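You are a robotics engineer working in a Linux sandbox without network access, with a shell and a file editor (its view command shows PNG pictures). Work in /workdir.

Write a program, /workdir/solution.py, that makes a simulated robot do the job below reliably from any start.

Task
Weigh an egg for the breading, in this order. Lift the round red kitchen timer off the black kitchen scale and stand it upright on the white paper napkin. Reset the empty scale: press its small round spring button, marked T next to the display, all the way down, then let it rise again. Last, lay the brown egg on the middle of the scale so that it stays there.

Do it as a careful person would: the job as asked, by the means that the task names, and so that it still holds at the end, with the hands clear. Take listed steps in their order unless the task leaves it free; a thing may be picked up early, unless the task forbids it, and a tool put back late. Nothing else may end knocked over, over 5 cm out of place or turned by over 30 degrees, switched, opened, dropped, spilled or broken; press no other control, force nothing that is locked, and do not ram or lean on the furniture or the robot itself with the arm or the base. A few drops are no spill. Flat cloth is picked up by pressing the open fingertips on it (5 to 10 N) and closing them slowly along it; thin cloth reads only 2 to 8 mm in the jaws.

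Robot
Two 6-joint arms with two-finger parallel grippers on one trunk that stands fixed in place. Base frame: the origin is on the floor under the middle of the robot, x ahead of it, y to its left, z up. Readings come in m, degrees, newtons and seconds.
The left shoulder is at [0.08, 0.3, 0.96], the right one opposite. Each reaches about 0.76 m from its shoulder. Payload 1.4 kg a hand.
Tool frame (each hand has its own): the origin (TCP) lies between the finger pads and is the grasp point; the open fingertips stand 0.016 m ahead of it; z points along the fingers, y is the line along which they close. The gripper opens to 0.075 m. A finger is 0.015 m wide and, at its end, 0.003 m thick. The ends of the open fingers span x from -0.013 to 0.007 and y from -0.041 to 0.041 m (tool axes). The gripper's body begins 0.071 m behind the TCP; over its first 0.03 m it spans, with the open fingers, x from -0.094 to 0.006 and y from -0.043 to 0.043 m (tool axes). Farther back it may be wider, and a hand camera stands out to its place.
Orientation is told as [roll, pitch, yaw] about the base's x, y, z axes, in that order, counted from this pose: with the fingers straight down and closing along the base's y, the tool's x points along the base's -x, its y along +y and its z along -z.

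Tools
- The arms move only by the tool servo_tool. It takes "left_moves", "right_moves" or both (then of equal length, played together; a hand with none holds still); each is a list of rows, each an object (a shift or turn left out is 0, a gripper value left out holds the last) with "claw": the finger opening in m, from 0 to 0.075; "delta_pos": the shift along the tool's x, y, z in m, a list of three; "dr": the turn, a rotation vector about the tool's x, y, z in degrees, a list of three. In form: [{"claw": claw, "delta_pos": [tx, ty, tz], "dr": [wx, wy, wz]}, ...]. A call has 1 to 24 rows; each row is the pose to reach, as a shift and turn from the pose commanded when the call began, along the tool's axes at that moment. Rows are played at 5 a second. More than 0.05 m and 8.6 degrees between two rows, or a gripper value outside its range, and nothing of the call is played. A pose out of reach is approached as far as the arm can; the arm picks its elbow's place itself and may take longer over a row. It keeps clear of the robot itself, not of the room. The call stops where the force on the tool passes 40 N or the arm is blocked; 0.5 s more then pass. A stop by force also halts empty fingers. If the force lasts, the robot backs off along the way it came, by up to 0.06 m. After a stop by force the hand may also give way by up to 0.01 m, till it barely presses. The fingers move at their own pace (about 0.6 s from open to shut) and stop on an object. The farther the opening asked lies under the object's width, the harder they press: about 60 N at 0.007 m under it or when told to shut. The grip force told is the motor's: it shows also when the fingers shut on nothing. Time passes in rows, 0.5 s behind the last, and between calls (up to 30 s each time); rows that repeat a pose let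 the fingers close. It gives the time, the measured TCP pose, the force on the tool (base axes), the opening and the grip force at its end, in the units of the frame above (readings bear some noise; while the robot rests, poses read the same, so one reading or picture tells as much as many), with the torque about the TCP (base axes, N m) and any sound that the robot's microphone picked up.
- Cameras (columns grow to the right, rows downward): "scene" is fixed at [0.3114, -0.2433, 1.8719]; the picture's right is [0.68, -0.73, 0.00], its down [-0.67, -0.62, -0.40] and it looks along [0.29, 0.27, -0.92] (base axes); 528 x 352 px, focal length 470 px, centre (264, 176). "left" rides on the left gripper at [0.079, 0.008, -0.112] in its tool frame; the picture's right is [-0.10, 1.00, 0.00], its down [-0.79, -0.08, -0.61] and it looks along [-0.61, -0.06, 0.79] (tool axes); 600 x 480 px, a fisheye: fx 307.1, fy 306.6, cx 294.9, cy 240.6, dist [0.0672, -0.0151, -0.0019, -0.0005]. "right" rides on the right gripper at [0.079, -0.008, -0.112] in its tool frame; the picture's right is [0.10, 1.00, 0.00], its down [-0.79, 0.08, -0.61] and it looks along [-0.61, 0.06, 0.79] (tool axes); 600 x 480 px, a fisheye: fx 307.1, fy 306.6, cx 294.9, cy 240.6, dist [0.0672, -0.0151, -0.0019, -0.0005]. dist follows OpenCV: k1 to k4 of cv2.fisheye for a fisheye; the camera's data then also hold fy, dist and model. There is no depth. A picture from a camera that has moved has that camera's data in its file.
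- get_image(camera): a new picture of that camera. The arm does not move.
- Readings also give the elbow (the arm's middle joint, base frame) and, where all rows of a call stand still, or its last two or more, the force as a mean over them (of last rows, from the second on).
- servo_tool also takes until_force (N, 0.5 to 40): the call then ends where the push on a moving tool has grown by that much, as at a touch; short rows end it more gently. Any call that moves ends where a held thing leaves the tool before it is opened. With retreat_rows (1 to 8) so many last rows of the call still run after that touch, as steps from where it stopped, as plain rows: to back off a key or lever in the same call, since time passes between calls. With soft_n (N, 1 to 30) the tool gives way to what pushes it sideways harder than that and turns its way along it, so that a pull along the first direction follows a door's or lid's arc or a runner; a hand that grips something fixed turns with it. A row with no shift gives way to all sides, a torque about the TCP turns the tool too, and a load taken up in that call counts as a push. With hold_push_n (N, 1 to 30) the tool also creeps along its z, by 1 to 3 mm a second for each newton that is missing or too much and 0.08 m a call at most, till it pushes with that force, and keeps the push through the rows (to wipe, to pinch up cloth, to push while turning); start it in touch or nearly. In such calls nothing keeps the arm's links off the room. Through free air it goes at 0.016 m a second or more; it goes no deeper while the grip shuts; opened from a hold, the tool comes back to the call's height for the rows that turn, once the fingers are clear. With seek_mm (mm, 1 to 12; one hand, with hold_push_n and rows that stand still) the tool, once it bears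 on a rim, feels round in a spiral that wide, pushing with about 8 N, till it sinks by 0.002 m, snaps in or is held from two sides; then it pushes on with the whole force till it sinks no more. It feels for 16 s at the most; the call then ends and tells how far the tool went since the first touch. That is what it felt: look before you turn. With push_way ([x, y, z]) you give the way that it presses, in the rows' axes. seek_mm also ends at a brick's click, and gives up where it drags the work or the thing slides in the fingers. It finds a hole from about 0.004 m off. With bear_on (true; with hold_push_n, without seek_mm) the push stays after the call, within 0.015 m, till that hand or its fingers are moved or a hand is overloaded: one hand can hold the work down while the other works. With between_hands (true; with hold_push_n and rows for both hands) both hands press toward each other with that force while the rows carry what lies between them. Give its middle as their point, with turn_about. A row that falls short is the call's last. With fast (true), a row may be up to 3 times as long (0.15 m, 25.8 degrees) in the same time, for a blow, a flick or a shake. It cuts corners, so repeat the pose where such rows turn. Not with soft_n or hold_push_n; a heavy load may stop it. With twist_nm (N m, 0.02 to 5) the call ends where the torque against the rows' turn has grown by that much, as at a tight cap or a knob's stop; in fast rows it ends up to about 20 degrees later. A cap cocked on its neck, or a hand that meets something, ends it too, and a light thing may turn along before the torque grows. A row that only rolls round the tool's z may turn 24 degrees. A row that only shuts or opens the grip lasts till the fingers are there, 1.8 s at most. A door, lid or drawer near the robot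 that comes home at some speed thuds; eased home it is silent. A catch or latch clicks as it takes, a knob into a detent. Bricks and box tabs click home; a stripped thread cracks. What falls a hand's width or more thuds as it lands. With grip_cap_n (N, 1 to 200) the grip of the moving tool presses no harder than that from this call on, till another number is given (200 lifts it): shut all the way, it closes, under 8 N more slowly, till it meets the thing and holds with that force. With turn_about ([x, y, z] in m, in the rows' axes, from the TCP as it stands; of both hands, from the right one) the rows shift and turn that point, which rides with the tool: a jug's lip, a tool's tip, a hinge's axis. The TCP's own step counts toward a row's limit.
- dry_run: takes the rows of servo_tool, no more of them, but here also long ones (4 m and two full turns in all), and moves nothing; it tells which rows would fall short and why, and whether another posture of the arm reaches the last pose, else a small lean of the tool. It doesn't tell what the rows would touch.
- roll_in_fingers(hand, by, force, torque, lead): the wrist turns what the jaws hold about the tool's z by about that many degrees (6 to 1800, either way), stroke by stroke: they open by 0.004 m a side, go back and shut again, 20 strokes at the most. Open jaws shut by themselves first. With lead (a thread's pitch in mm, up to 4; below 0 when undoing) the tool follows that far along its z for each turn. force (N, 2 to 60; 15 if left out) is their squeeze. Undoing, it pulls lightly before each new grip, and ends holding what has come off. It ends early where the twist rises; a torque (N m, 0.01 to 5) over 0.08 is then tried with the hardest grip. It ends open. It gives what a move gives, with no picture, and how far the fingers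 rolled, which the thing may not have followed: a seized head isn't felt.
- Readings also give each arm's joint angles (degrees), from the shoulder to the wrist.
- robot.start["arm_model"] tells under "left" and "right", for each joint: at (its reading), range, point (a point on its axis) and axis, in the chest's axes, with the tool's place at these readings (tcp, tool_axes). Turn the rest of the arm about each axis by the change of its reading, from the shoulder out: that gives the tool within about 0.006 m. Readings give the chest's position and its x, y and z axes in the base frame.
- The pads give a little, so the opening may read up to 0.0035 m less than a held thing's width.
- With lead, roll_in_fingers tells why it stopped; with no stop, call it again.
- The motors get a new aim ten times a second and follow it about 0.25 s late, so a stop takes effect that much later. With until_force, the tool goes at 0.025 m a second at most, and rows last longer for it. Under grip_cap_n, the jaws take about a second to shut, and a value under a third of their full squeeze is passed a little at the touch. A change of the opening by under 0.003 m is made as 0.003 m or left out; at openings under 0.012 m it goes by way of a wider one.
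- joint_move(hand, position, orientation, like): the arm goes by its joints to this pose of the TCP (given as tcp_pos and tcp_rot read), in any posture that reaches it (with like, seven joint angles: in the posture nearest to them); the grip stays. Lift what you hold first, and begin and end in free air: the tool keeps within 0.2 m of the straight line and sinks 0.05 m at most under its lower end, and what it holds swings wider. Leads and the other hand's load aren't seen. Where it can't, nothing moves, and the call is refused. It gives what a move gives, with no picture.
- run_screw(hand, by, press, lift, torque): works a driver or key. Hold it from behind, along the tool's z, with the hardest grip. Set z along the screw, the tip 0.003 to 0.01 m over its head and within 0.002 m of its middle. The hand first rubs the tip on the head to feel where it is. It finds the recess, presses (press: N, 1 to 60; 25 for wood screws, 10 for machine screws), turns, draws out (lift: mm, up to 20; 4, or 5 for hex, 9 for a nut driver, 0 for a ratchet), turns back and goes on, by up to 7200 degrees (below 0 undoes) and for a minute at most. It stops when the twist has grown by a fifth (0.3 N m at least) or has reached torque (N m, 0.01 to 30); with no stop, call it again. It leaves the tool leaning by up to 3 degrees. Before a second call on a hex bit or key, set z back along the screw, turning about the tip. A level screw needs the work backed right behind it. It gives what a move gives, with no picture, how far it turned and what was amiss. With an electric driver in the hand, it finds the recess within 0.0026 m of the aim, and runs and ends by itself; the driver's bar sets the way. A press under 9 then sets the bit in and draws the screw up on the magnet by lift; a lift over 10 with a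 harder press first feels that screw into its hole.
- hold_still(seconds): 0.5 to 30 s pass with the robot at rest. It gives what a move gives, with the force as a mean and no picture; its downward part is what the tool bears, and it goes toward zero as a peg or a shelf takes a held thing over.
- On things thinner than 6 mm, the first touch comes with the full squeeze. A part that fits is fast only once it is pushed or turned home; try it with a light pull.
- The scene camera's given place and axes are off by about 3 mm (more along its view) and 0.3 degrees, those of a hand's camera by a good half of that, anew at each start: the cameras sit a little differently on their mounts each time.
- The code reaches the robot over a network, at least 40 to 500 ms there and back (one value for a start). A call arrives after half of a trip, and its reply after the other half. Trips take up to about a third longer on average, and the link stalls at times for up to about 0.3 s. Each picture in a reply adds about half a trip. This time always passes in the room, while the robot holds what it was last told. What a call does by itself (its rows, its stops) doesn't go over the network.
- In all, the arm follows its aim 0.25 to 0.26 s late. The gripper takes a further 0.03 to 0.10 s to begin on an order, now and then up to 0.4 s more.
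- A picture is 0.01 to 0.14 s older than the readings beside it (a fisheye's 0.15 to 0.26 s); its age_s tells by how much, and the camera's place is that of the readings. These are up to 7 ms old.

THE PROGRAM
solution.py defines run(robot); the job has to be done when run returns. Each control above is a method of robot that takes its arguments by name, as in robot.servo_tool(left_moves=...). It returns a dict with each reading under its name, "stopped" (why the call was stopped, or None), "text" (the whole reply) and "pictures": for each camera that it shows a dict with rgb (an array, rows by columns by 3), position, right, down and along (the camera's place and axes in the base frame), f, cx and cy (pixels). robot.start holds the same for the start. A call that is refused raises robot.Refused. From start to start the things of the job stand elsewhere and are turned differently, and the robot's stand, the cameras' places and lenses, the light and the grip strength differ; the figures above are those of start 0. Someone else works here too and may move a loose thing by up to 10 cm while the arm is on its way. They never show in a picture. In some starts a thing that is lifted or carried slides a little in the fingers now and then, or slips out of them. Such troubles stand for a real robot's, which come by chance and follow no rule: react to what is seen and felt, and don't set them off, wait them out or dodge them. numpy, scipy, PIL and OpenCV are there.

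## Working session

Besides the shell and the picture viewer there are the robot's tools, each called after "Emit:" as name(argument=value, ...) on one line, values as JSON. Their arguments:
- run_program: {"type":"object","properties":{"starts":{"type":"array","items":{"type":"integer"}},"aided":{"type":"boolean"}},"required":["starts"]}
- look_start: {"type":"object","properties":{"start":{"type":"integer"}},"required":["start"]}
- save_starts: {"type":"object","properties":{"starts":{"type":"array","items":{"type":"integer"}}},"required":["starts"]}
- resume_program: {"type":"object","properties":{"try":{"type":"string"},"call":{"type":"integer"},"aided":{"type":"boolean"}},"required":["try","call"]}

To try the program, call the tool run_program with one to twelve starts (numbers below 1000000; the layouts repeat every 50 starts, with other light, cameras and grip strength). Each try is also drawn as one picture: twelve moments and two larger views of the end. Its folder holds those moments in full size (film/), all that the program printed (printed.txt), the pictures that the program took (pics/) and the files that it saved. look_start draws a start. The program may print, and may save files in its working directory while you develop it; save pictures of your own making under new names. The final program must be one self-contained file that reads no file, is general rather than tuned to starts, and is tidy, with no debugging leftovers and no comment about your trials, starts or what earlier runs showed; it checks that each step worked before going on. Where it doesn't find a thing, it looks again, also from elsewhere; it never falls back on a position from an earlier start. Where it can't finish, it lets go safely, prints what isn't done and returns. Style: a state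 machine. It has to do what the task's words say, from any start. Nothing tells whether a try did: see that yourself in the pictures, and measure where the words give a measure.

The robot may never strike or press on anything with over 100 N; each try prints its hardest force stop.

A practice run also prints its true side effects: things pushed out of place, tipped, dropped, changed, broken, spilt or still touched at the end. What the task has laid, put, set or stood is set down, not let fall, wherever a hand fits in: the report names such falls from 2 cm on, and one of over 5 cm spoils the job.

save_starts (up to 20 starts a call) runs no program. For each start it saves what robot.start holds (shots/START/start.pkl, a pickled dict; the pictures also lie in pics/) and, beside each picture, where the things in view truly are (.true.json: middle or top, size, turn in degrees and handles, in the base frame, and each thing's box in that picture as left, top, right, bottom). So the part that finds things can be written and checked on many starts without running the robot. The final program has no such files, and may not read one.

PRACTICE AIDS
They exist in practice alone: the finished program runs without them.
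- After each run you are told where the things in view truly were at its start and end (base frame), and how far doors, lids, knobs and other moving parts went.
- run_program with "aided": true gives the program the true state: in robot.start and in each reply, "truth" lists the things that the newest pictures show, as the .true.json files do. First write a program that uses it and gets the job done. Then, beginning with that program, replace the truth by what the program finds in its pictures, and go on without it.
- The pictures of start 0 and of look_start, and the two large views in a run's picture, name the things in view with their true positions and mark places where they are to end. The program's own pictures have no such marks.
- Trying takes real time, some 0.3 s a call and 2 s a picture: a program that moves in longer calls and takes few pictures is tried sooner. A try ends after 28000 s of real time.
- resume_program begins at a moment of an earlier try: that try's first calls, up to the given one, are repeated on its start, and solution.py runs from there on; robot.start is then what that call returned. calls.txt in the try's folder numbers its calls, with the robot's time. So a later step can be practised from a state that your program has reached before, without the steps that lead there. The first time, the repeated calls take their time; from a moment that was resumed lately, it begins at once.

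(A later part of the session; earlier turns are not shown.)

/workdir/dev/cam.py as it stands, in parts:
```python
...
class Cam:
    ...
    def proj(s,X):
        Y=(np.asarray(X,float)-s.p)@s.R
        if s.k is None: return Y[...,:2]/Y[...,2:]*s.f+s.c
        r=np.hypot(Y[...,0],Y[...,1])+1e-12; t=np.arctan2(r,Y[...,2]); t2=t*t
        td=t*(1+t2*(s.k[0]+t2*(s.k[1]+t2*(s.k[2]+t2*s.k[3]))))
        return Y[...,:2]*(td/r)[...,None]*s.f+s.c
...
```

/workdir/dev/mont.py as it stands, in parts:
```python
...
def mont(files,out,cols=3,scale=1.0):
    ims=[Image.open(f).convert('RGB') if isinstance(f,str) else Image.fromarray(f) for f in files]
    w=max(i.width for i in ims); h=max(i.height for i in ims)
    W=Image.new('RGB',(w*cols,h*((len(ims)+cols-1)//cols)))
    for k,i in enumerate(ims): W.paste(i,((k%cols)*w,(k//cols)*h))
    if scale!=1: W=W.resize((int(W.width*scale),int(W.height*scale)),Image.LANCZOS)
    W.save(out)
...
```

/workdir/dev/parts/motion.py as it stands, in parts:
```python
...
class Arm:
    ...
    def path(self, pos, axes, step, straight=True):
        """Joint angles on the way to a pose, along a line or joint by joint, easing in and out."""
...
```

```bash
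cd /workdir; cat dev/parts/collect.py; cat dev/cam.py; cat dev/mont.py
```

```text
def run(robot):
    log=[('start',None,dict(robot.start))]; TR={}; calls=[]
    def upd(r):
        for t in r.get('truth',[]): TR[t['name']]=t
    class L2(Link):
        def call(s,control,**a):
            r=Link.call(s,control,**a); upd(r); calls.append((control,a,{k:v for k,v in r.items() if k!='pictures'}))
            for l in r['text'].split('\n'):
                if not any(l.startswith(k) for k in ('left','right','time','chest','taken')): print('   TEXT',l)
            return r
    link=L2(robot); A={s:Arm(link,s) for s in ('left','right')}
    upd(robot.start)
    def pic(c,tag):
        r=link.call('get_image',camera=c); log.append((tag,{k:v for k,v in link.readings.items() if k not in('pictures','truth')},dict(r)))
    def go(a,p,R,tag,tol=None,**kw):
        for i in range(3 if tol else 1):
            a.move(p,R,**kw); q,Q=a.read_pose()
            print(tag,a.side,link.readings['time'],np.round((q-p)*1e3,1),np.round(Rotation.from_matrix(Q@R.T).as_rotvec(degrees=True),1),'bend %.0f'%np.degrees(a.aim[2]),a.read('opening'))
            if tol and norm(q-p)<tol: break
    def claw(a,c,**kw):
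        a.play([a.aim],claw=c,**kw); print('claw',c,a.read('opening'),a.read('gripper_force'),a.read('tcp_pos'))
    def C(n): return np.array(TR[n]['centre'])
    def S(n): t=TR[n]; print('      ',n,t['centre'],t['yaw'],t['tilt'])
    def park(a):
        h=np.radians(45)*np.sign(a.base[1]); p=a.base+level(h)*.26; p[2]=1.05; go(a,p,attitude(h,.25),'park',straight=False,step=.03)
    def lower(a,p,R,n):
        a.load=0
        for d in np.arange(0,.03,.004):
            tgt=p-d*UP; a.push(tgt,R,4 if d==0 else 1); q=a.read_pose()[0]; print('  low',np.round((q-tgt)*1e3,1),q[2],a.read('force')); S(n)
            if q[2]-tgt[2]>.003: break
    try:
        for a in A.values():
            p,R=a.read_pose()
            if p[2]<1.0: p[2]=1.02; go(a,p,R,'up')
            park(a)
        pic('scene','survey')
        a=A['right']
        p=np.array([.45,-.36,.99]); go(a,p,attitude(0,.25),'cal',straight=False); pic('right','cal')
        for k,(back,up) in enumerate([(.11,.09),(.06,.065),(.055,.012),(0,0)]):
            while True:
                T=C('kitchen timer'); G=T+.004*UP; h=a.bearing(G); t=a.least_tilt(G+.014*UP); R=attitude(h,t)
                if t>np.radians(54): G=G+.012*UP; t=a.least_tilt(G+.012*UP,12); R=attitude(h,t)
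                go(a,G-back*level(h)+up*UP,R if k else attitude(h,t-.15),'timer%d'%k,tol=.003 if k>1 else None,step=.025 if k<2 else .012,straight=k>0); pic('right','timer%d'%k)
                if norm(C('kitchen timer')-T)<.008 or k==3: break
                print('MOVED',k,C('kitchen timer')); go(a,a.read_pose()[0]*[1,1,0]+1.01*UP-.02*level(h),R,'back')
                if k==2:
                    G=C('kitchen timer'); go(a,G-.06*level(a.bearing(G))+.065*UP,R,'back')
        print('tilt',np.degrees(t)); claw(a,0,grip_cap_n=30); a.load=1.8
        go(a,G+.014*UP,R,'lift',tol=.003,step=.005); pic('right','timer_lift'); S('kitchen timer')
        P=C('paper napkin'); P[2]=G[2]-.017; R=attitude(a.bearing(P),t)
        go(a,P+.031*UP,R,'carry',step=.02); pic('right','timer_over'); S('kitchen timer')
        go(a,P+.008*UP,R,'down',step=.01); S('kitchen timer'); lower(a,P-.002*UP,R,'kitchen timer'); pic('right','timer_down')
        claw(a,.075); go(a,a.read_pose()[0]-.06*level(a.bearing(P))+.012*UP,R,'back',step=.012); pic('right','timer_left'); S('kitchen timer')
        go(a,P-.1*level(a.bearing(P))+.09*UP,attitude(a.bearing(P),.4),'away',claw=0); pic('right','timer_away')
        K=np.array(TR['kitchen scale tare button']['handles'][0]); h=a.bearing(K); t=max(a.least_tilt(K+.05*UP),.35); R=attitude(h,t); G=K-R@[.005,0,.016]
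        go(a,G+.04*UP-.02*level(h),R,'b0'); pic('right','button0')
        go(a,G+.012*UP,R,'b2',tol=.002,step=.008); pic('right','button2')
        a.push(G-.015*UP,R,6); print(np.round((a.read_pose()[0]-G)*1e3,1),a.read('force'),TR['kitchen scale tare button']['now']); pic('right','button3')
        go(a,G+.05*UP-.02*level(h),R,'b4'); park(a); pic('scene','tared')
        a=A['left']; Q=np.array(TR['kitchen scale pan']['top'])+.022*UP; t=a.least_tilt(Q+.012*UP)
        if t>np.radians(54): print('TOO FAR'); Q=Q-.025*level(a.bearing(Q)); t=a.least_tilt(Q+.012*UP)
        for k,(back,up) in enumerate([(.09,.11),(.04,.06),(.035,.02),(0,0)]):
            while True:
                E=C('egg'); ey=np.radians(TR['egg']['yaw'])
                hs=[x for x in np.radians(np.arange(-60,61,5)) if a.reaches(E+.03*UP,attitude(x,t)) and a.reaches(E+.06*UP-.04*level(x),attitude(x,t))]
                h=min(hs,key=lambda x:abs(wrap(x-ey,np.pi))); R=attitude(h,t); G=E+.002*UP
                if k==0: p=G-back*level(a.bearing(E))+up*UP; go(a,p,attitude(a.bearing(E),max(.25,a.least_tilt(p,30))),'egg0',claw=.075,straight=False)
                else: go(a,G-back*level(h)+up*UP,R,'egg%d'%k,tol=.003 if k>1 else None,step=.025 if k<2 else .01,claw=.066,straight=k>1)
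                pic('left','egg%d'%k)
                if norm(C('egg')-E)<.008 or k==3: break
                print('MOVED',k,C('egg')); go(a,a.read_pose()[0]*[1,1,0]+.985*UP,R,'back')
        print('egg tilt',np.degrees(t),'off',np.degrees(wrap(h-ey,np.pi))); S('egg'); claw(a,0,grip_cap_n=8); S('egg'); a.load=.55
        go(a,G+.032*UP,R,'lift',tol=.004,step=.008); pic('left','egg_lift'); R=attitude(a.bearing(Q),t); S('egg')
        go(a,Q+.015*UP-.04*level(a.bearing(Q)),R,'carry',step=.02); pic('left','egg_near'); S('egg')
        go(a,Q+.012*UP,R,'carry',step=.012,tol=.003); S('egg'); lower(a,Q+.002*UP,R,'egg'); pic('left','egg_down')
        claw(a,a.read('opening')+.006); S('egg'); claw(a,.07); S('egg')
        go(a,a.read_pose()[0]-.05*level(a.bearing(Q))+.04*UP,R,'back',step=.012); pic('left','egg_left'); S('egg')
        park(a); pic('scene','end')
    finally: pickle.dump(log,open('log.pkl','wb')); pickle.dump(calls,open('calls.pkl','wb'))
import numpy as np, cv2
from scipy.spatial.transform import Rotation as Rot
class Cam:
    def __init__(s,p):
        s.rgb=p['rgb']; s.p=np.array(p['position'],float)
        U,_,V=np.linalg.svd(np.array([p['right'],p['down'],p['along']],float).T); s.R=U@V
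        s.f=np.array([p['f'],p.get('fy',p['f'])]); s.c=np.array([p['cx'],p['cy']]); s.k=np.array(p['dist']) if 'dist' in p else None
    def proj(s,X):
        Y=(np.asarray(X,float)-s.p)@s.R
        if s.k is None: return Y[...,:2]/Y[...,2:]*s.f+s.c
        r=np.hypot(Y[...,0],Y[...,1])+1e-12; t=np.arctan2(r,Y[...,2]); t2=t*t
        td=t*(1+t2*(s.k[0]+t2*(s.k[1]+t2*(s.k[2]+t2*s.k[3]))))
        return Y[...,:2]*(td/r)[...,None]*s.f+s.c
    def ray(s,uv):
        m=(np.asarray(uv,float)-s.c)/s.f
        if s.k is None: d=np.concatenate([m,np.ones(m.shape[:-1]+(1,))],-1)
        else:
            td=np.linalg.norm(m,axis=-1)+1e-12; t=td.copy()
            for _ in range(12):
                t2=t*t; t=td/(1+t2*(s.k[0]+t2*(s.k[1]+t2*(s.k[2]+t2*s.k[3]))))
            d=np.concatenate([m*(np.sin(t)/td)[...,None],np.cos(t)[...,None]],-1)
        d=d@s.R.T
        return d/np.linalg.norm(d,axis=-1,keepdims=True)
    def plane(s,uv,z):
        d=s.ray(uv); return s.p+d*((z-s.p[2])/d[...,2])[...,None]
def rect(cam,c,half,z,res=0.0005):
    n=int(2*half/res); g=(np.arange(n)-n/2+.5)*res
    X=np.stack([c[0]-g[:,None]+0*g[None],c[1]-g[None]+0*g[:,None],np.full((n,n),z)],-1)
    uv=cam.proj(X).astype(np.float32)
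    return cv2.remap(cam.rgb,uv[...,0],uv[...,1],cv2.INTER_CUBIC)
def circ(c,r,z,n=60):
    a=np.linspace(0,2*np.pi,n); return np.c_[c[0]+r*np.cos(a),c[1]+r*np.sin(a),np.full(n,z)]
def draw(im,uv,col,k=1):
    cv2.polylines(im,[np.round(((uv+.5)*k-.5)*16).astype(np.int32)],False,col,1,cv2.LINE_AA,4)
import sys
from PIL import Image
def mont(files,out,cols=3,scale=1.0):
    ims=[Image.open(f).convert('RGB') if isinstance(f,str) else Image.fromarray(f) for f in files]
    w=max(i.width for i in ims); h=max(i.height for i in ims)
    W=Image.new('RGB',(w*cols,h*((len(ims)+cols-1)//cols)))
    for k,i in enumerate(ims): W.paste(i,((k%cols)*w,(k//cols)*h))
    if scale!=1: W=W.resize((int(W.width*scale),int(W.height*scale)),Image.LANCZOS)
    W.save(out)
if __name__=='__main__':
    mont(sys.argv[4:],sys.argv[1],int(sys.argv[2]),float(sys.argv[3]))
```

```bash
cd /workdir; python3 dev/mont.py pics/m_scene.png 4 0.9 $(for i in 0 1 2 3 4 5 6 7 8 9 10 11; do echo shots/$i/pics/000_scene.png; done); cat shots/0/pics/000_scene.true.json | head -c 3500
```

```text
{"time_s": 0.0, "things": [{"name": "kitchen timer", "centre": [0.61, 0.0, 0.935], "size": [0.062, 0.062, 0.034], "yaw": -90.0, "tilt": 0, "foot_top_z": [0.918, 0.952], "box": [260, 187, 289, 202]}, {"name": "paper napkin", "centre": [0.568, -0.222, 0.901], "corners": [[0.661, -0.25, 0.9], [0.58, -0.124, 0.9], [0.479, -0.19, 0.9], [0.56, -0.316, 0.9]], "top_z": 0.901, "own_corners": [[0.479, -0.19, 0.9], [0.56, -0.316, 0.9], [0.56, -0.316, 0.901], [0.479, -0.19, 0.901]], "lies_open": 0.54, "box": [300, 239, 379, 309]}, {"name": "kitchen scale tare button", "centre": [0.504, -0.055, 0.919], "handles": [[0.504, -0.055, 0.921]], "moves": "slides", "axis": [0.0, 0.0, -1.0], "now": -0.0, "shut_open": [0.0, 0.002], "box": [255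, 236, 264, 245]}, {"name": "egg", "centre": [0.521, 0.318, 0.921], "size": [0.056, 0.043, 0.042], "yaw": 60.0, "tilt": 0, "foot_top_z": [0.9, 0.942], "box": [135, 117, 155, 141]}, {"name": "kitchen scale pan", "top": [0.608, 0.0, 0.918], "size": [0.146, 0.14], "yaw": -90.0}, {"name": "kitchen scale", "centre": [0.59, 0.0, 0.909], "size": [0.17, 0.22, 0.018], "yaw": -90.0, "tilt": 0, "foot_top_z": [0.9, 0.918], "box": [208, 142, 327, 255]}, {"name": "small ramekin", "centre": [0.695, 0.475, 0.923], "size": [0.09, 0.088, 0.046], "yaw": -90.0, "tilt": 0, "foot_top_z": [0.9, 0.946], "box": [135, 25, 174, 65]}, {"name": "dial", "centre": [0.61, 0.0, 0.966], "moves": "turns", "axis": [0.0, 0.0, -1.0], "pivot": [0.61, 0.0, 0.957], "now": 0.0, "shut_open": [0.0, 355.0], "box": [259, 166, 289, 197]}]}
```

View /workdir/pics/m_scene.png

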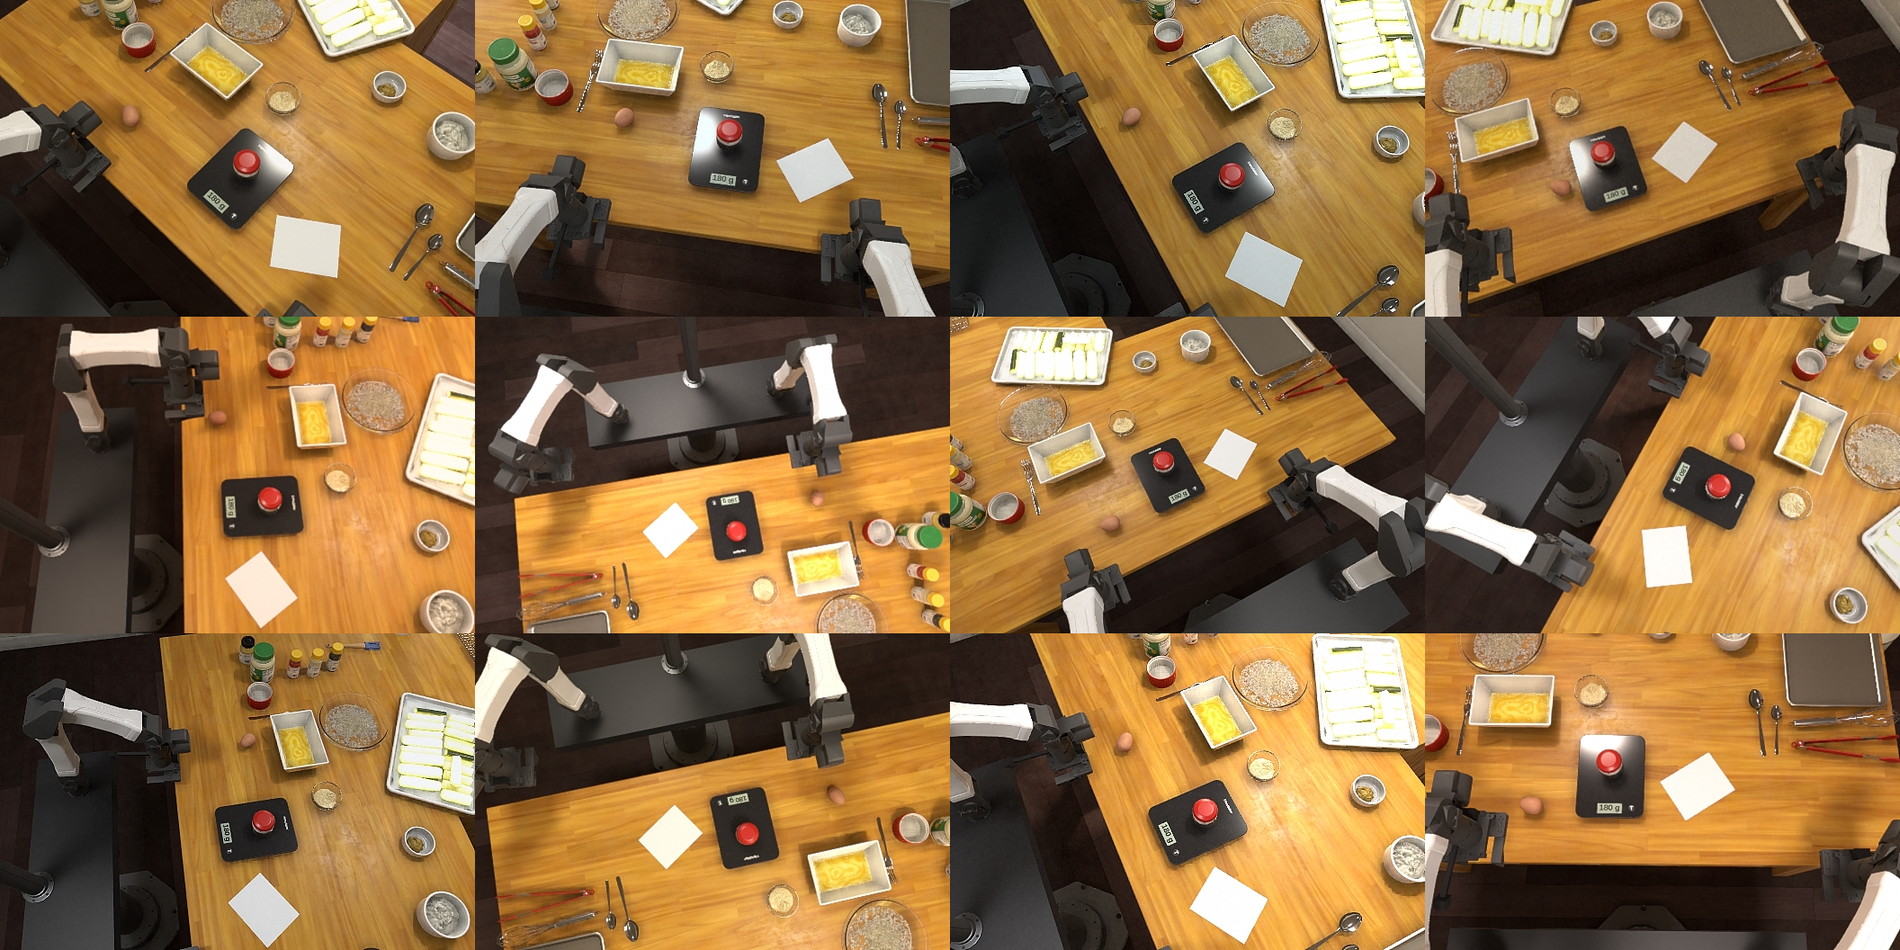

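```bash
cd /workdir; cat > dev/ds.py <<'EOF'
import pickle, numpy as np
RUNS=['006_start1','006_start3','007_start2','007_start4','007_start5','007_start7','007_start9','007_start12']
def load(r):
    log=pickle.load(open(f'/workdir/runs/{r}/log.pkl','rb')); out=[]; TR={}
    for tag,rd,rep in log:
        for t in rep.get('truth',[]): TR[t['name']]=t
        for c,p in rep['pictures'].items():
            out.append(dict(tag=tag,cam=c,pic=p,rd=rd or rep,truth=dict(TR),seen=[t['name'] for t in rep.get('truth',[])]))
    return out
EOF
python3 - <<'EOF'
import sys; sys.path.insert(0,'/workdir/dev')
from ds import *; from mont import mont
d=load('007_start4')
print([(x['tag'],x['cam']) for x in d])
mont([x['pic']['rgb'][::-1,::-1] for x in d if x['cam']=='right'],'/workdir/pics/m.png',4,0.8)
EOF
```

```text
[('start', 'scene'), ('start', 'right'), ('start', 'left'), ('survey', 'scene'), ('cal', 'right'), ('timer0', 'right'), ('timer1', 'right'), ('timer1', 'right'), ('timer2', 'right'), ('timer3', 'right'), ('timer_lift', 'right'), ('timer_over', 'right'), ('timer_down', 'right'), ('timer_left', 'right'), ('timer_away', 'right'), ('button0', 'right'), ('button2', 'right'), ('button3', 'right'), ('tared', 'scene'), ('egg0', 'left'), ('egg1', 'left'), ('egg2', 'left'), ('egg3', 'left'), ('egg_lift', 'left'), ('egg_near', 'left'), ('egg_down', 'left'), ('egg_left', 'left'), ('end', 'scene')]
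```

View /workdir/pics/m.png

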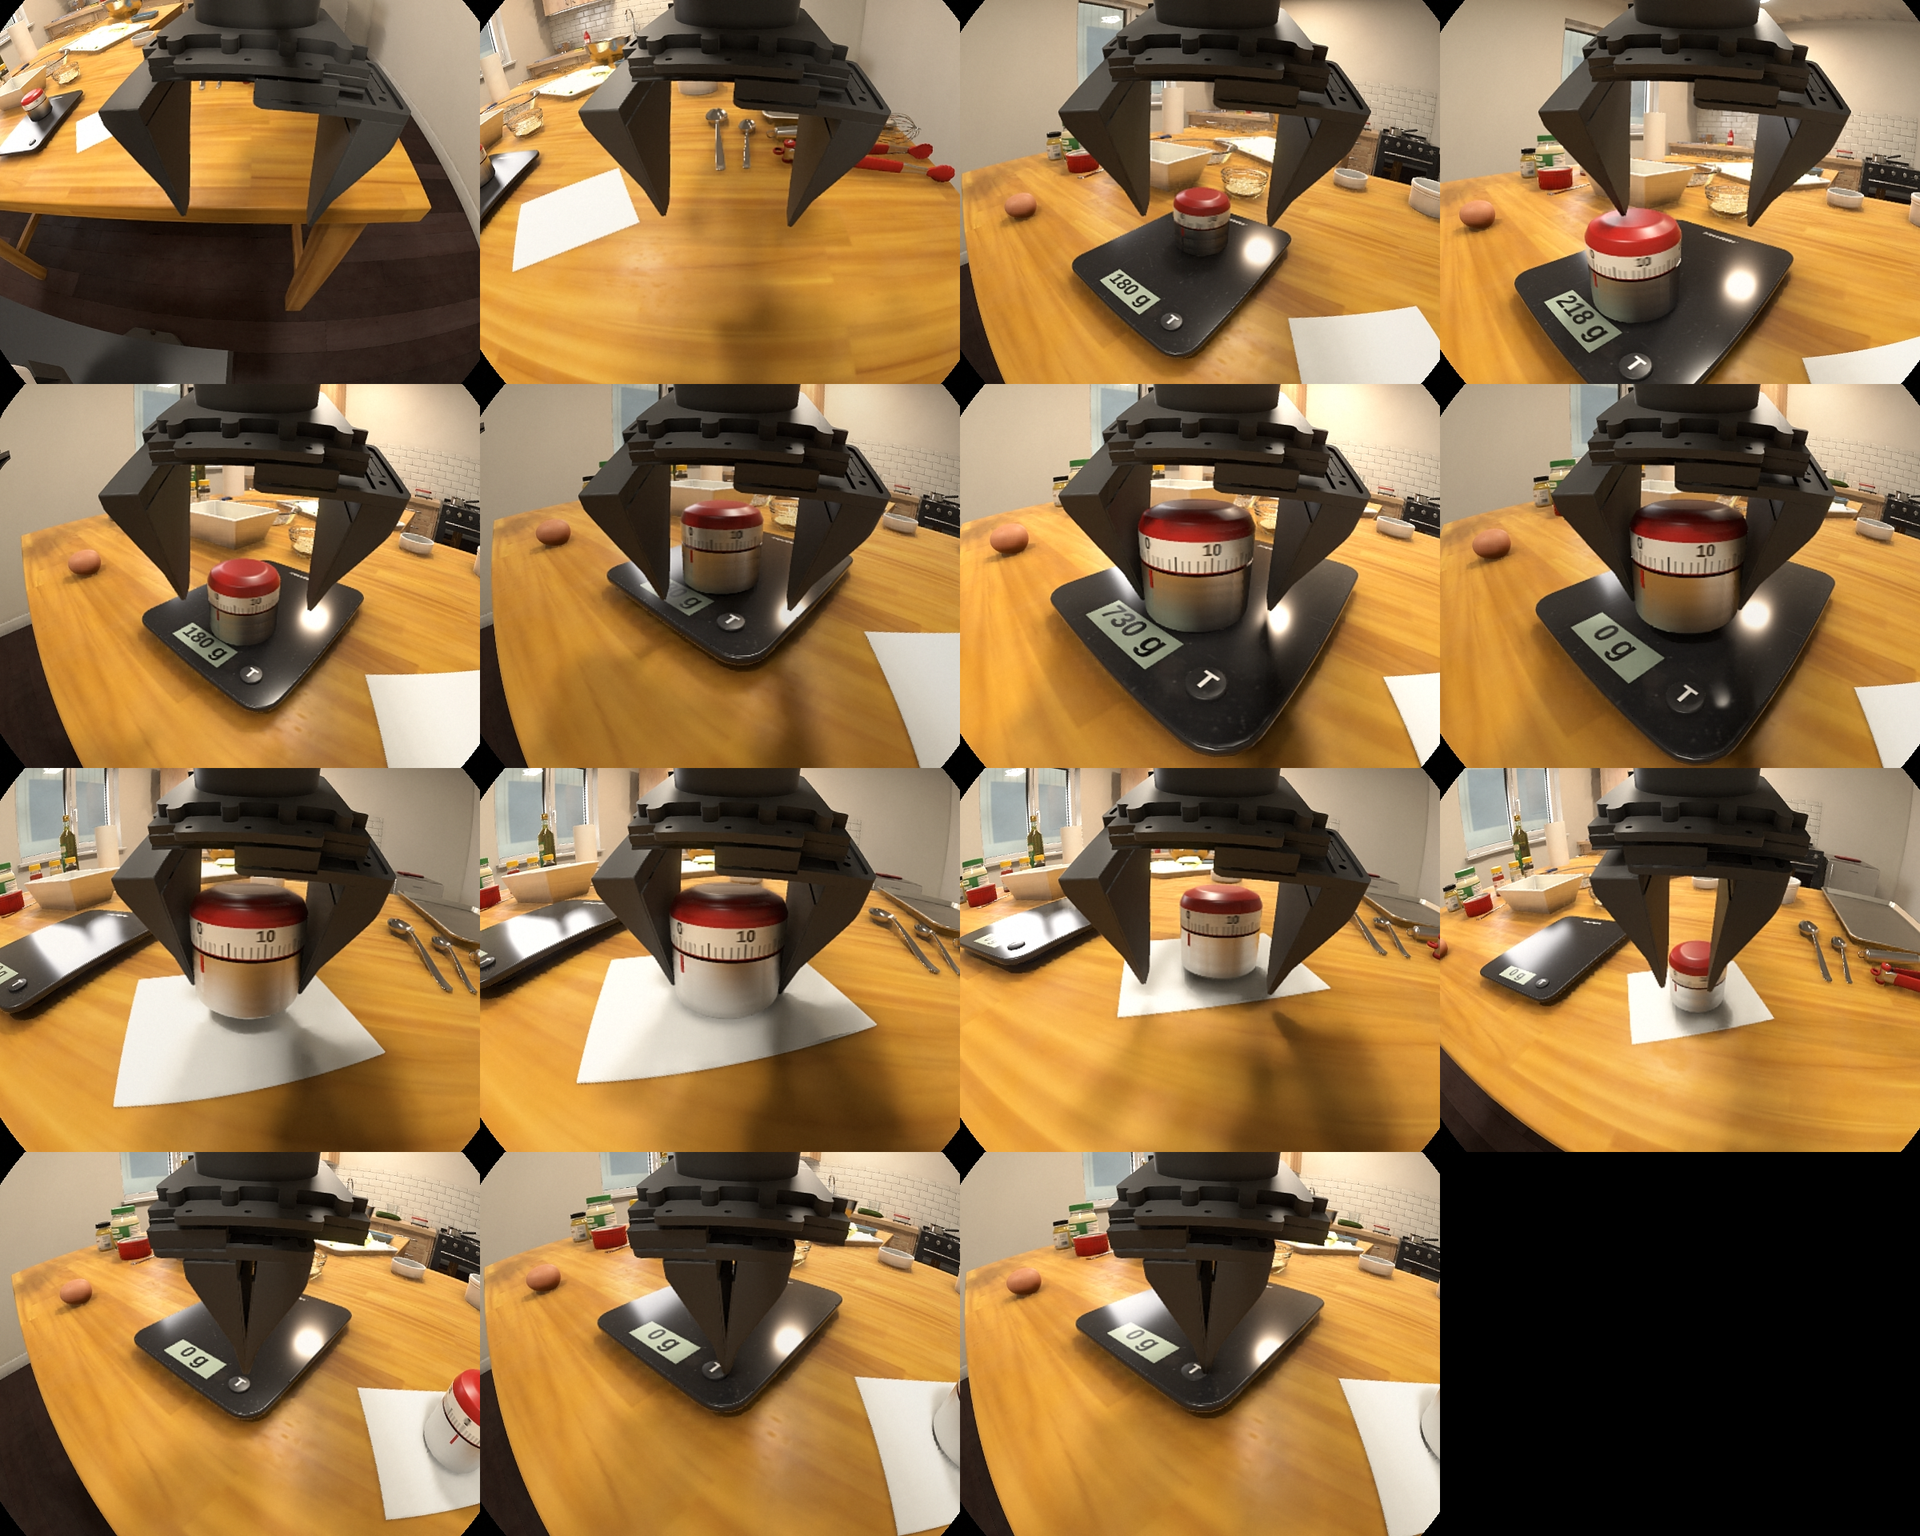

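```bash
cd /workdir; python3 - <<'EOF'
import json,numpy as np
for i in range(20):
    T={}
    for c in ('scene','left','right'):
        for t in json.load(open(f'shots/{i}/pics/000_{c}.true.json'))['things']: T[t['name']]=t
    s=T['kitchen scale']; e=T['egg']; t=T['kitchen timer']; n=T['paper napkin']; c=np.array(n['corners'])
    p=np.array(s['centre'][:2])+[.018,0]
    print(i,s['centre'][:2],s['yaw'],s['size'],'timer',np.round(np.array(t['centre'])-s['centre'],3)[:2],t['size'][0],t['yaw'],'nap',np.round(np.array(n['centre'])-s['centre'],3)[:2],np.round(np.linalg.norm(c[1:3]-c[:2],axis=1),3),'egg',e['centre'][:2],e['size'],e['yaw'],'rL %.3f rR %.3f'%(np.linalg.norm(p-[.06,.3]),np.linalg.norm(p-[.06,-.3])))
EOF
python3 - <<'EOF'
import sys; sys.path.insert(0,'/workdir/dev')
from ds import *; from mont import mont
ims=[]
for r in RUNS:
    d=load(r)
    for tag in ('egg0','egg2','egg_near'):
        ims.append([x for x in d if x['tag']==tag][-1]['pic']['rgb'][::-1,::-1])
mont(ims,'/workdir/pics/m.png',6,0.55)
EOF
```

```text
0 [0.59, 0.0] -90.0 [0.17, 0.22, 0.018] timer [0.02 0.  ] 0.062 -90.0 nap [-0.022 -0.222] [0.15  0.121] egg [0.521, 0.318] [0.056, 0.043, 0.042] 60.0 rL 0.625 rR 0.625
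1 [0.59, 0.0] -90.0 [0.17, 0.22, 0.018] timer [0.02 0.  ] 0.062 -90.0 nap [-0.022 -0.222] [0.15  0.121] egg [0.634, 0.274] [0.056, 0.043, 0.042] 153.0 rL 0.625 rR 0.625
2 [0.64, -0.05] -90.0 [0.17, 0.22, 0.018] timer [0.02 0.  ] 0.062 -90.0 nap [-0.022 -0.222] [0.15  0.121] egg [0.525, 0.24] [0.056, 0.043, 0.042] -162.0 rL 0.693 rR 0.648
3 [0.54, 0.0] -90.0 [0.17, 0.22, 0.018] timer [0.02 0.  ] 0.062 -90.0 nap [-0.022 -0.222] [0.15  0.121] egg [0.521, 0.133] [0.056, 0.043, 0.042] 55.0 rL 0.581 rR 0.581
4 [0.54, 0.05] -90.0 [0.17, 0.22, 0.018] timer [0.02 0.  ] 0.062 -90.0 nap [-0.022 -0.222] [0.15  0.121] egg [0.43, 0.337] [0.056, 0.043, 0.042] 176.0 rL 0.557 rR 0.609
5 [0.54, 0.05] -90.0 [0.17, 0.22, 0.018] timer [0.02 0.  ] 0.062 -90.0 nap [-0.022 -0.222] [0.15  0.121] egg [0.499, 0.35] [0.056, 0.043, 0.042] -33.0 rL 0.557 rR 0.609
6 [0.59, 0.0] -90.0 [0.17, 0.22, 0.018] timer [0.02 0.  ] 0.062 -90.0 nap [-0.022 -0.222] [0.15  0.121] egg [0.517, 0.218] [0.056, 0.043, 0.042] 90.0 rL 0.625 rR 0.625
7 [0.59, 0.05] -90.0 [0.17, 0.22, 0.018] timer [0.02 0.  ] 0.062 -90.0 nap [-0.022 -0.222] [0.15  0.121] egg [0.604, 0.202] [0.056, 0.043, 0.042] -32.0 rL 0.602 rR 0.650
8 [0.59, 0.05] -90.0 [0.17, 0.22, 0.018] timer [0.02 0.  ] 0.062 -90.0 nap [-0.022 -0.222] [0.15  0.121] egg [0.621, 0.35] [0.056, 0.043, 0.042] -138.0 rL 0.602 rR 0.650
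9 [0.54, 0.1] -90.0 [0.17, 0.22, 0.018] timer [0.02 0.  ] 0.062 -90.0 nap [-0.022 -0.222] [0.15  0.121] egg [0.507, 0.39] [0.056, 0.043, 0.042] 20.0 rL 0.537 rR 0.639
10 [0.59, 0.0] -90.0 [0.17, 0.22, 0.018] timer [0.02 0.  ] 0.062 -90.0 nap [-0.022 -0.222] [0.15  0.121] egg [0.504, 0.295] [0.056, 0.043, 0.042] 48.0 rL 0.625 rR 0.625
11 [0.54, 0.05] -90.0 [0.17, 0.22, 0.018] timer [0.02 0.  ] 0.062 -90.0 nap [-0.022 -0.222] [0.15  0.121] egg [0.459, 0.243] [0.056, 0.043, 0.042] 82.0 rL 0.557 rR 0.609
12 [0.59, 0.0] -90.0 [0.17, 0.22, 0.018] timer [0.02 0.  ] 0.062 -90.0 nap [-0.022 -0.222] [0.15  0.121] egg [0.439, 0.26] [0.056, 0.043, 0.042] -94.0 rL 0.625 rR 0.625
13 [0.54, 0.1] -90.0 [0.17, 0.22, 0.018] timer [0.02 0.  ] 0.062 -90.0 nap [-0.022 -0.222] [0.15  0.121] egg [0.496, 0.35] [0.056, 0.043, 0.042] 138.0 rL 0.537 rR 0.639
14 [0.59, 0.0] -90.0 [0.17, 0.22, 0.018] timer [0.02 0.  ] 0.062 -90.0 nap [-0.022 -0.222] [0.15  0.121] egg [0.617, 0.232] [0.056, 0.043, 0.042] 0.0 rL 0.625 rR 0.625
15 [0.54, 0.05] -90.0 [0.17, 0.22, 0.018] timer [0.02 0.  ] 0.062 -90.0 nap [-0.022 -0.222] [0.15  0.121] egg [0.58, 0.315] [0.056, 0.043, 0.042] -119.0 rL 0.557 rR 0.609
16 [0.54, 0.05] -90.0 [0.17, 0.22, 0.018] timer [0.02 0.  ] 0.062 -90.0 nap [-0.022 -0.222] [0.15  0.121] egg [0.497, 0.192] [0.056, 0.043, 0.042] 62.0 rL 0.557 rR 0.609
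17 [0.54, 0.1] -90.0 [0.17, 0.22, 0.018] timer [0.02 0.  ] 0.062 -90.0 nap [-0.022 -0.222] [0.15  0.121] egg [0.575, 0.358] [0.056, 0.043, 0.042] 170.0 rL 0.537 rR 0.639
18 [0.54, 0.1] -90.0 [0.17, 0.22, 0.018] timer [0.02 0.  ] 0.062 -90.0 nap [-0.022 -0.222] [0.15  0.121] egg [0.39, 0.205] [0.056, 0.043, 0.042] -90.0 rL 0.537 rR 0.639
19 [0.54, 0.05] -90.0 [0.17, 0.22, 0.018] timer [0.02 0.  ] 0.062 -90.0 nap [-0.022 -0.222] [0.15  0.121] egg [0.44, 0.261] [0.056, 0.043, 0.042] 81.0 rL 0.557 rR 0.609
```

View /workdir/pics/m.png

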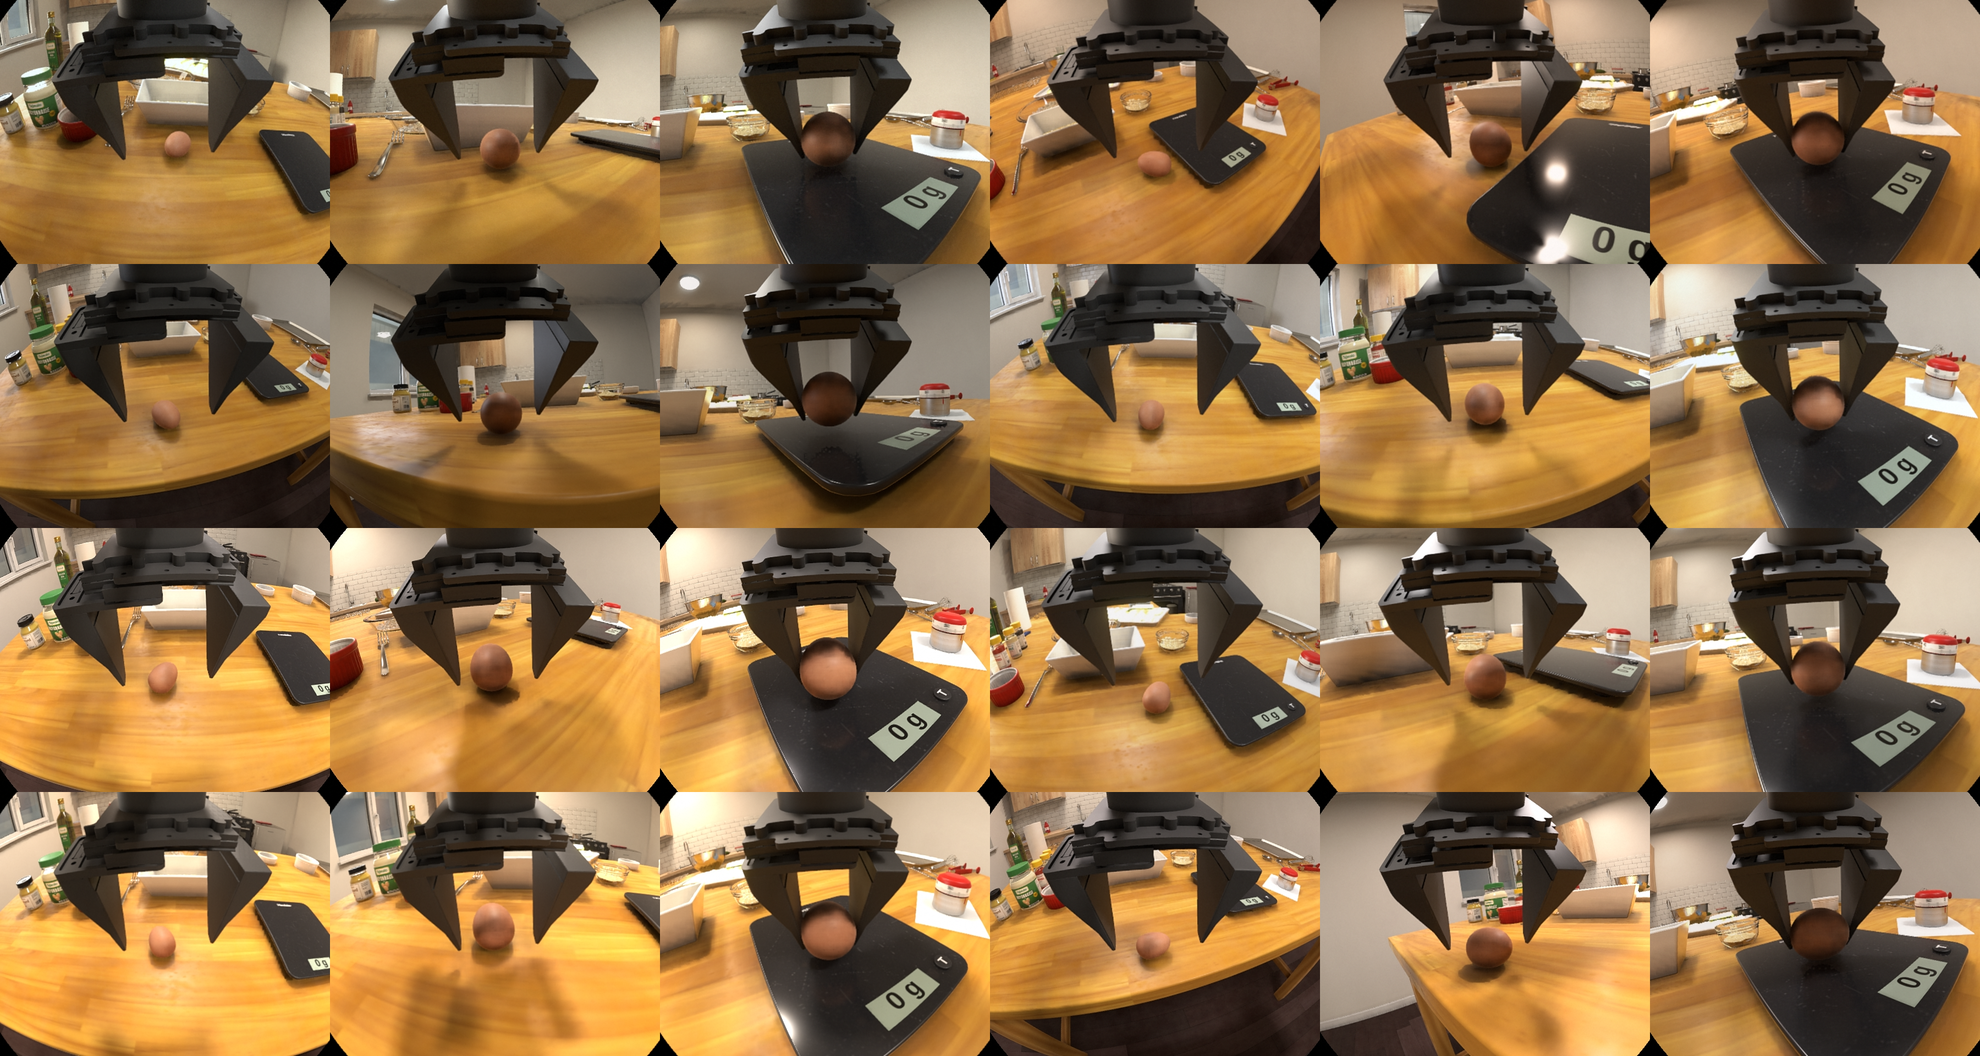

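```bash
cd /workdir; cat > dev/t6.py <<'EOF'
import sys; sys.path.insert(0,'/workdir/dev')
from ds import *; from mont import mont; from cam import *
import json
def feats(rgb):
    f=cv2.GaussianBlur(rgb.astype(np.float32),(0,0),0.8); R,G,B=f[...,0],f[...,1],f[...,2]
    hue=(G-B)/(np.maximum(R-B,0)+8); sat=(R-B)/(R+20)
    return hue,sat
def col(a,lo,hi): return cv2.applyColorMap(np.clip((a-lo)/(hi-lo)*255,0,255).astype(np.uint8),cv2.COLORMAP_TURBO)[...,::-1]
ims=[]
for i in range(20):
    s=pickle.load(open(f'/workdir/shots/{i}/start.pkl','rb')); p=s['pictures']['scene']; c=Cam(p)
    T={t['name']:t for t in json.load(open(f'/workdir/shots/{i}/pics/000_scene.true.json'))['things']}
    if 'egg' not in T: continue
    u=c.proj(T['egg']['centre']).round().astype(int); h,sa=feats(p['rgb'])
    cut=lambda im: cv2.resize(cv2.getRectSubPix(np.ascontiguousarray(im),(48,48),tuple(map(float,u))),None,fx=3,fy=3,interpolation=cv2.INTER_NEAREST)
    ims+= [cut(p['rgb']),cut(col(h,0,1)),cut(col(sa,0,1))]
for r in RUNS:
    d=load(r)
    for tag in ('egg1','egg2'):
        x=[x for x in d if x['tag']==tag][-1]; p=x['pic']; c=Cam(p); u=c.proj(x['truth']['egg']['centre']); h,sa=feats(p['rgb'])
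        cut=lambda im: cv2.getRectSubPix(np.ascontiguousarray(im),(144,144),tuple(map(float,u)))[::-1,::-1]
        ims+= [cut(p['rgb']),cut(col(h,0,1)),cut(col(sa,0,1))]
mont(ims,'/workdir/pics/m.png',12,1)
EOF
python3 dev/t6.py
```

```text
(no output)
```

View /workdir/pics/m.png

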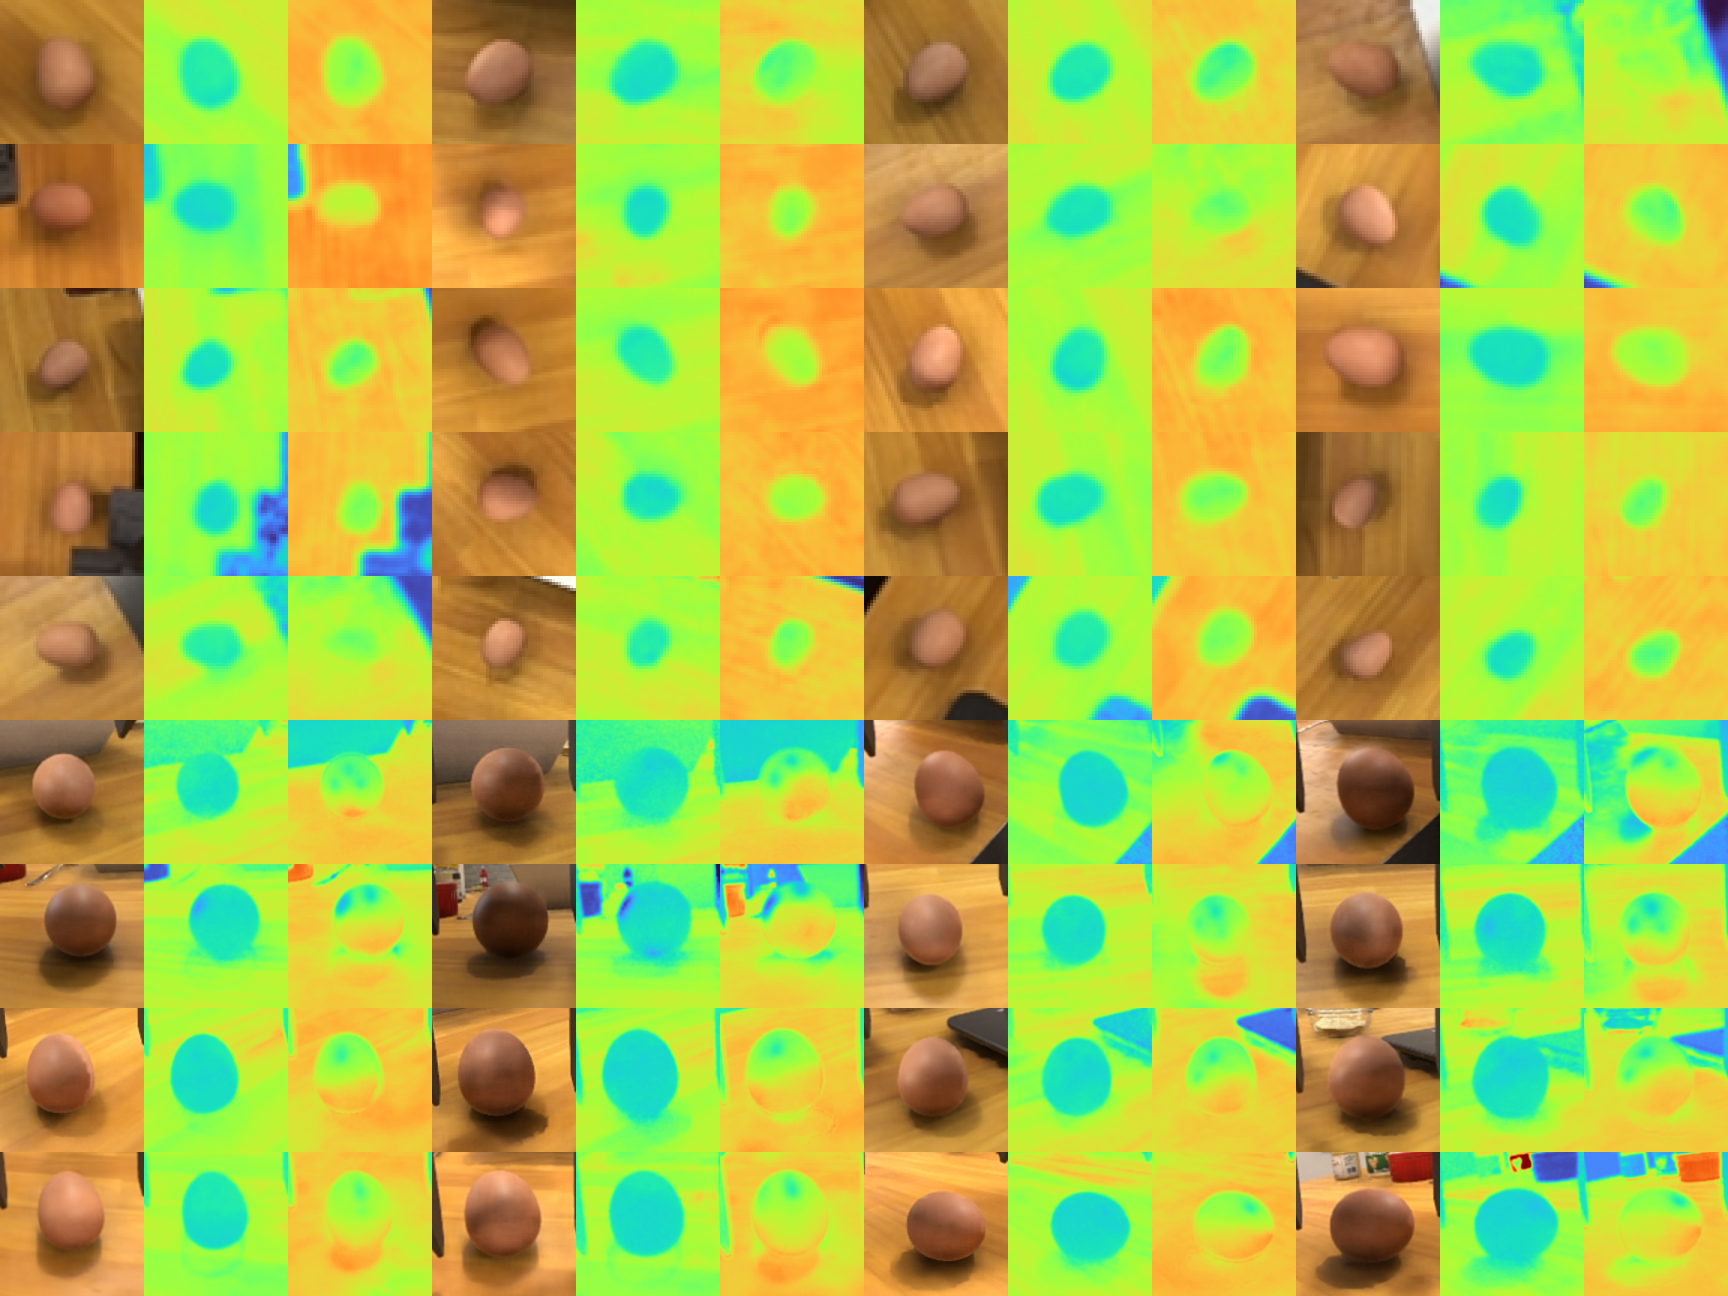

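```bash
cd /workdir; python3 - <<'EOF'
import sys; sys.path.insert(0,'/workdir/dev')
from ds import *; from mont import mont; import cv2
ims=[]
for r,tag in (('007_start4','timer2'),('007_start7','timer1'),('007_start2','timer2'),('007_start9','button0'),('007_start2','egg_near'),('007_start12','timer3')):
    d=load(r); im=[x for x in d if x['tag']==tag][-1]['pic']['rgb'][::-1,::-1]
    im=im[100:420,100:520]; im=(255*(im/255.)**.7).astype(np.uint8)
    ims.append(cv2.resize(im,None,fx=1.6,fy=1.6,interpolation=cv2.INTER_CUBIC))
mont(ims,'/workdir/pics/m.png',3,1)
EOF
```

```text
(no output)
```

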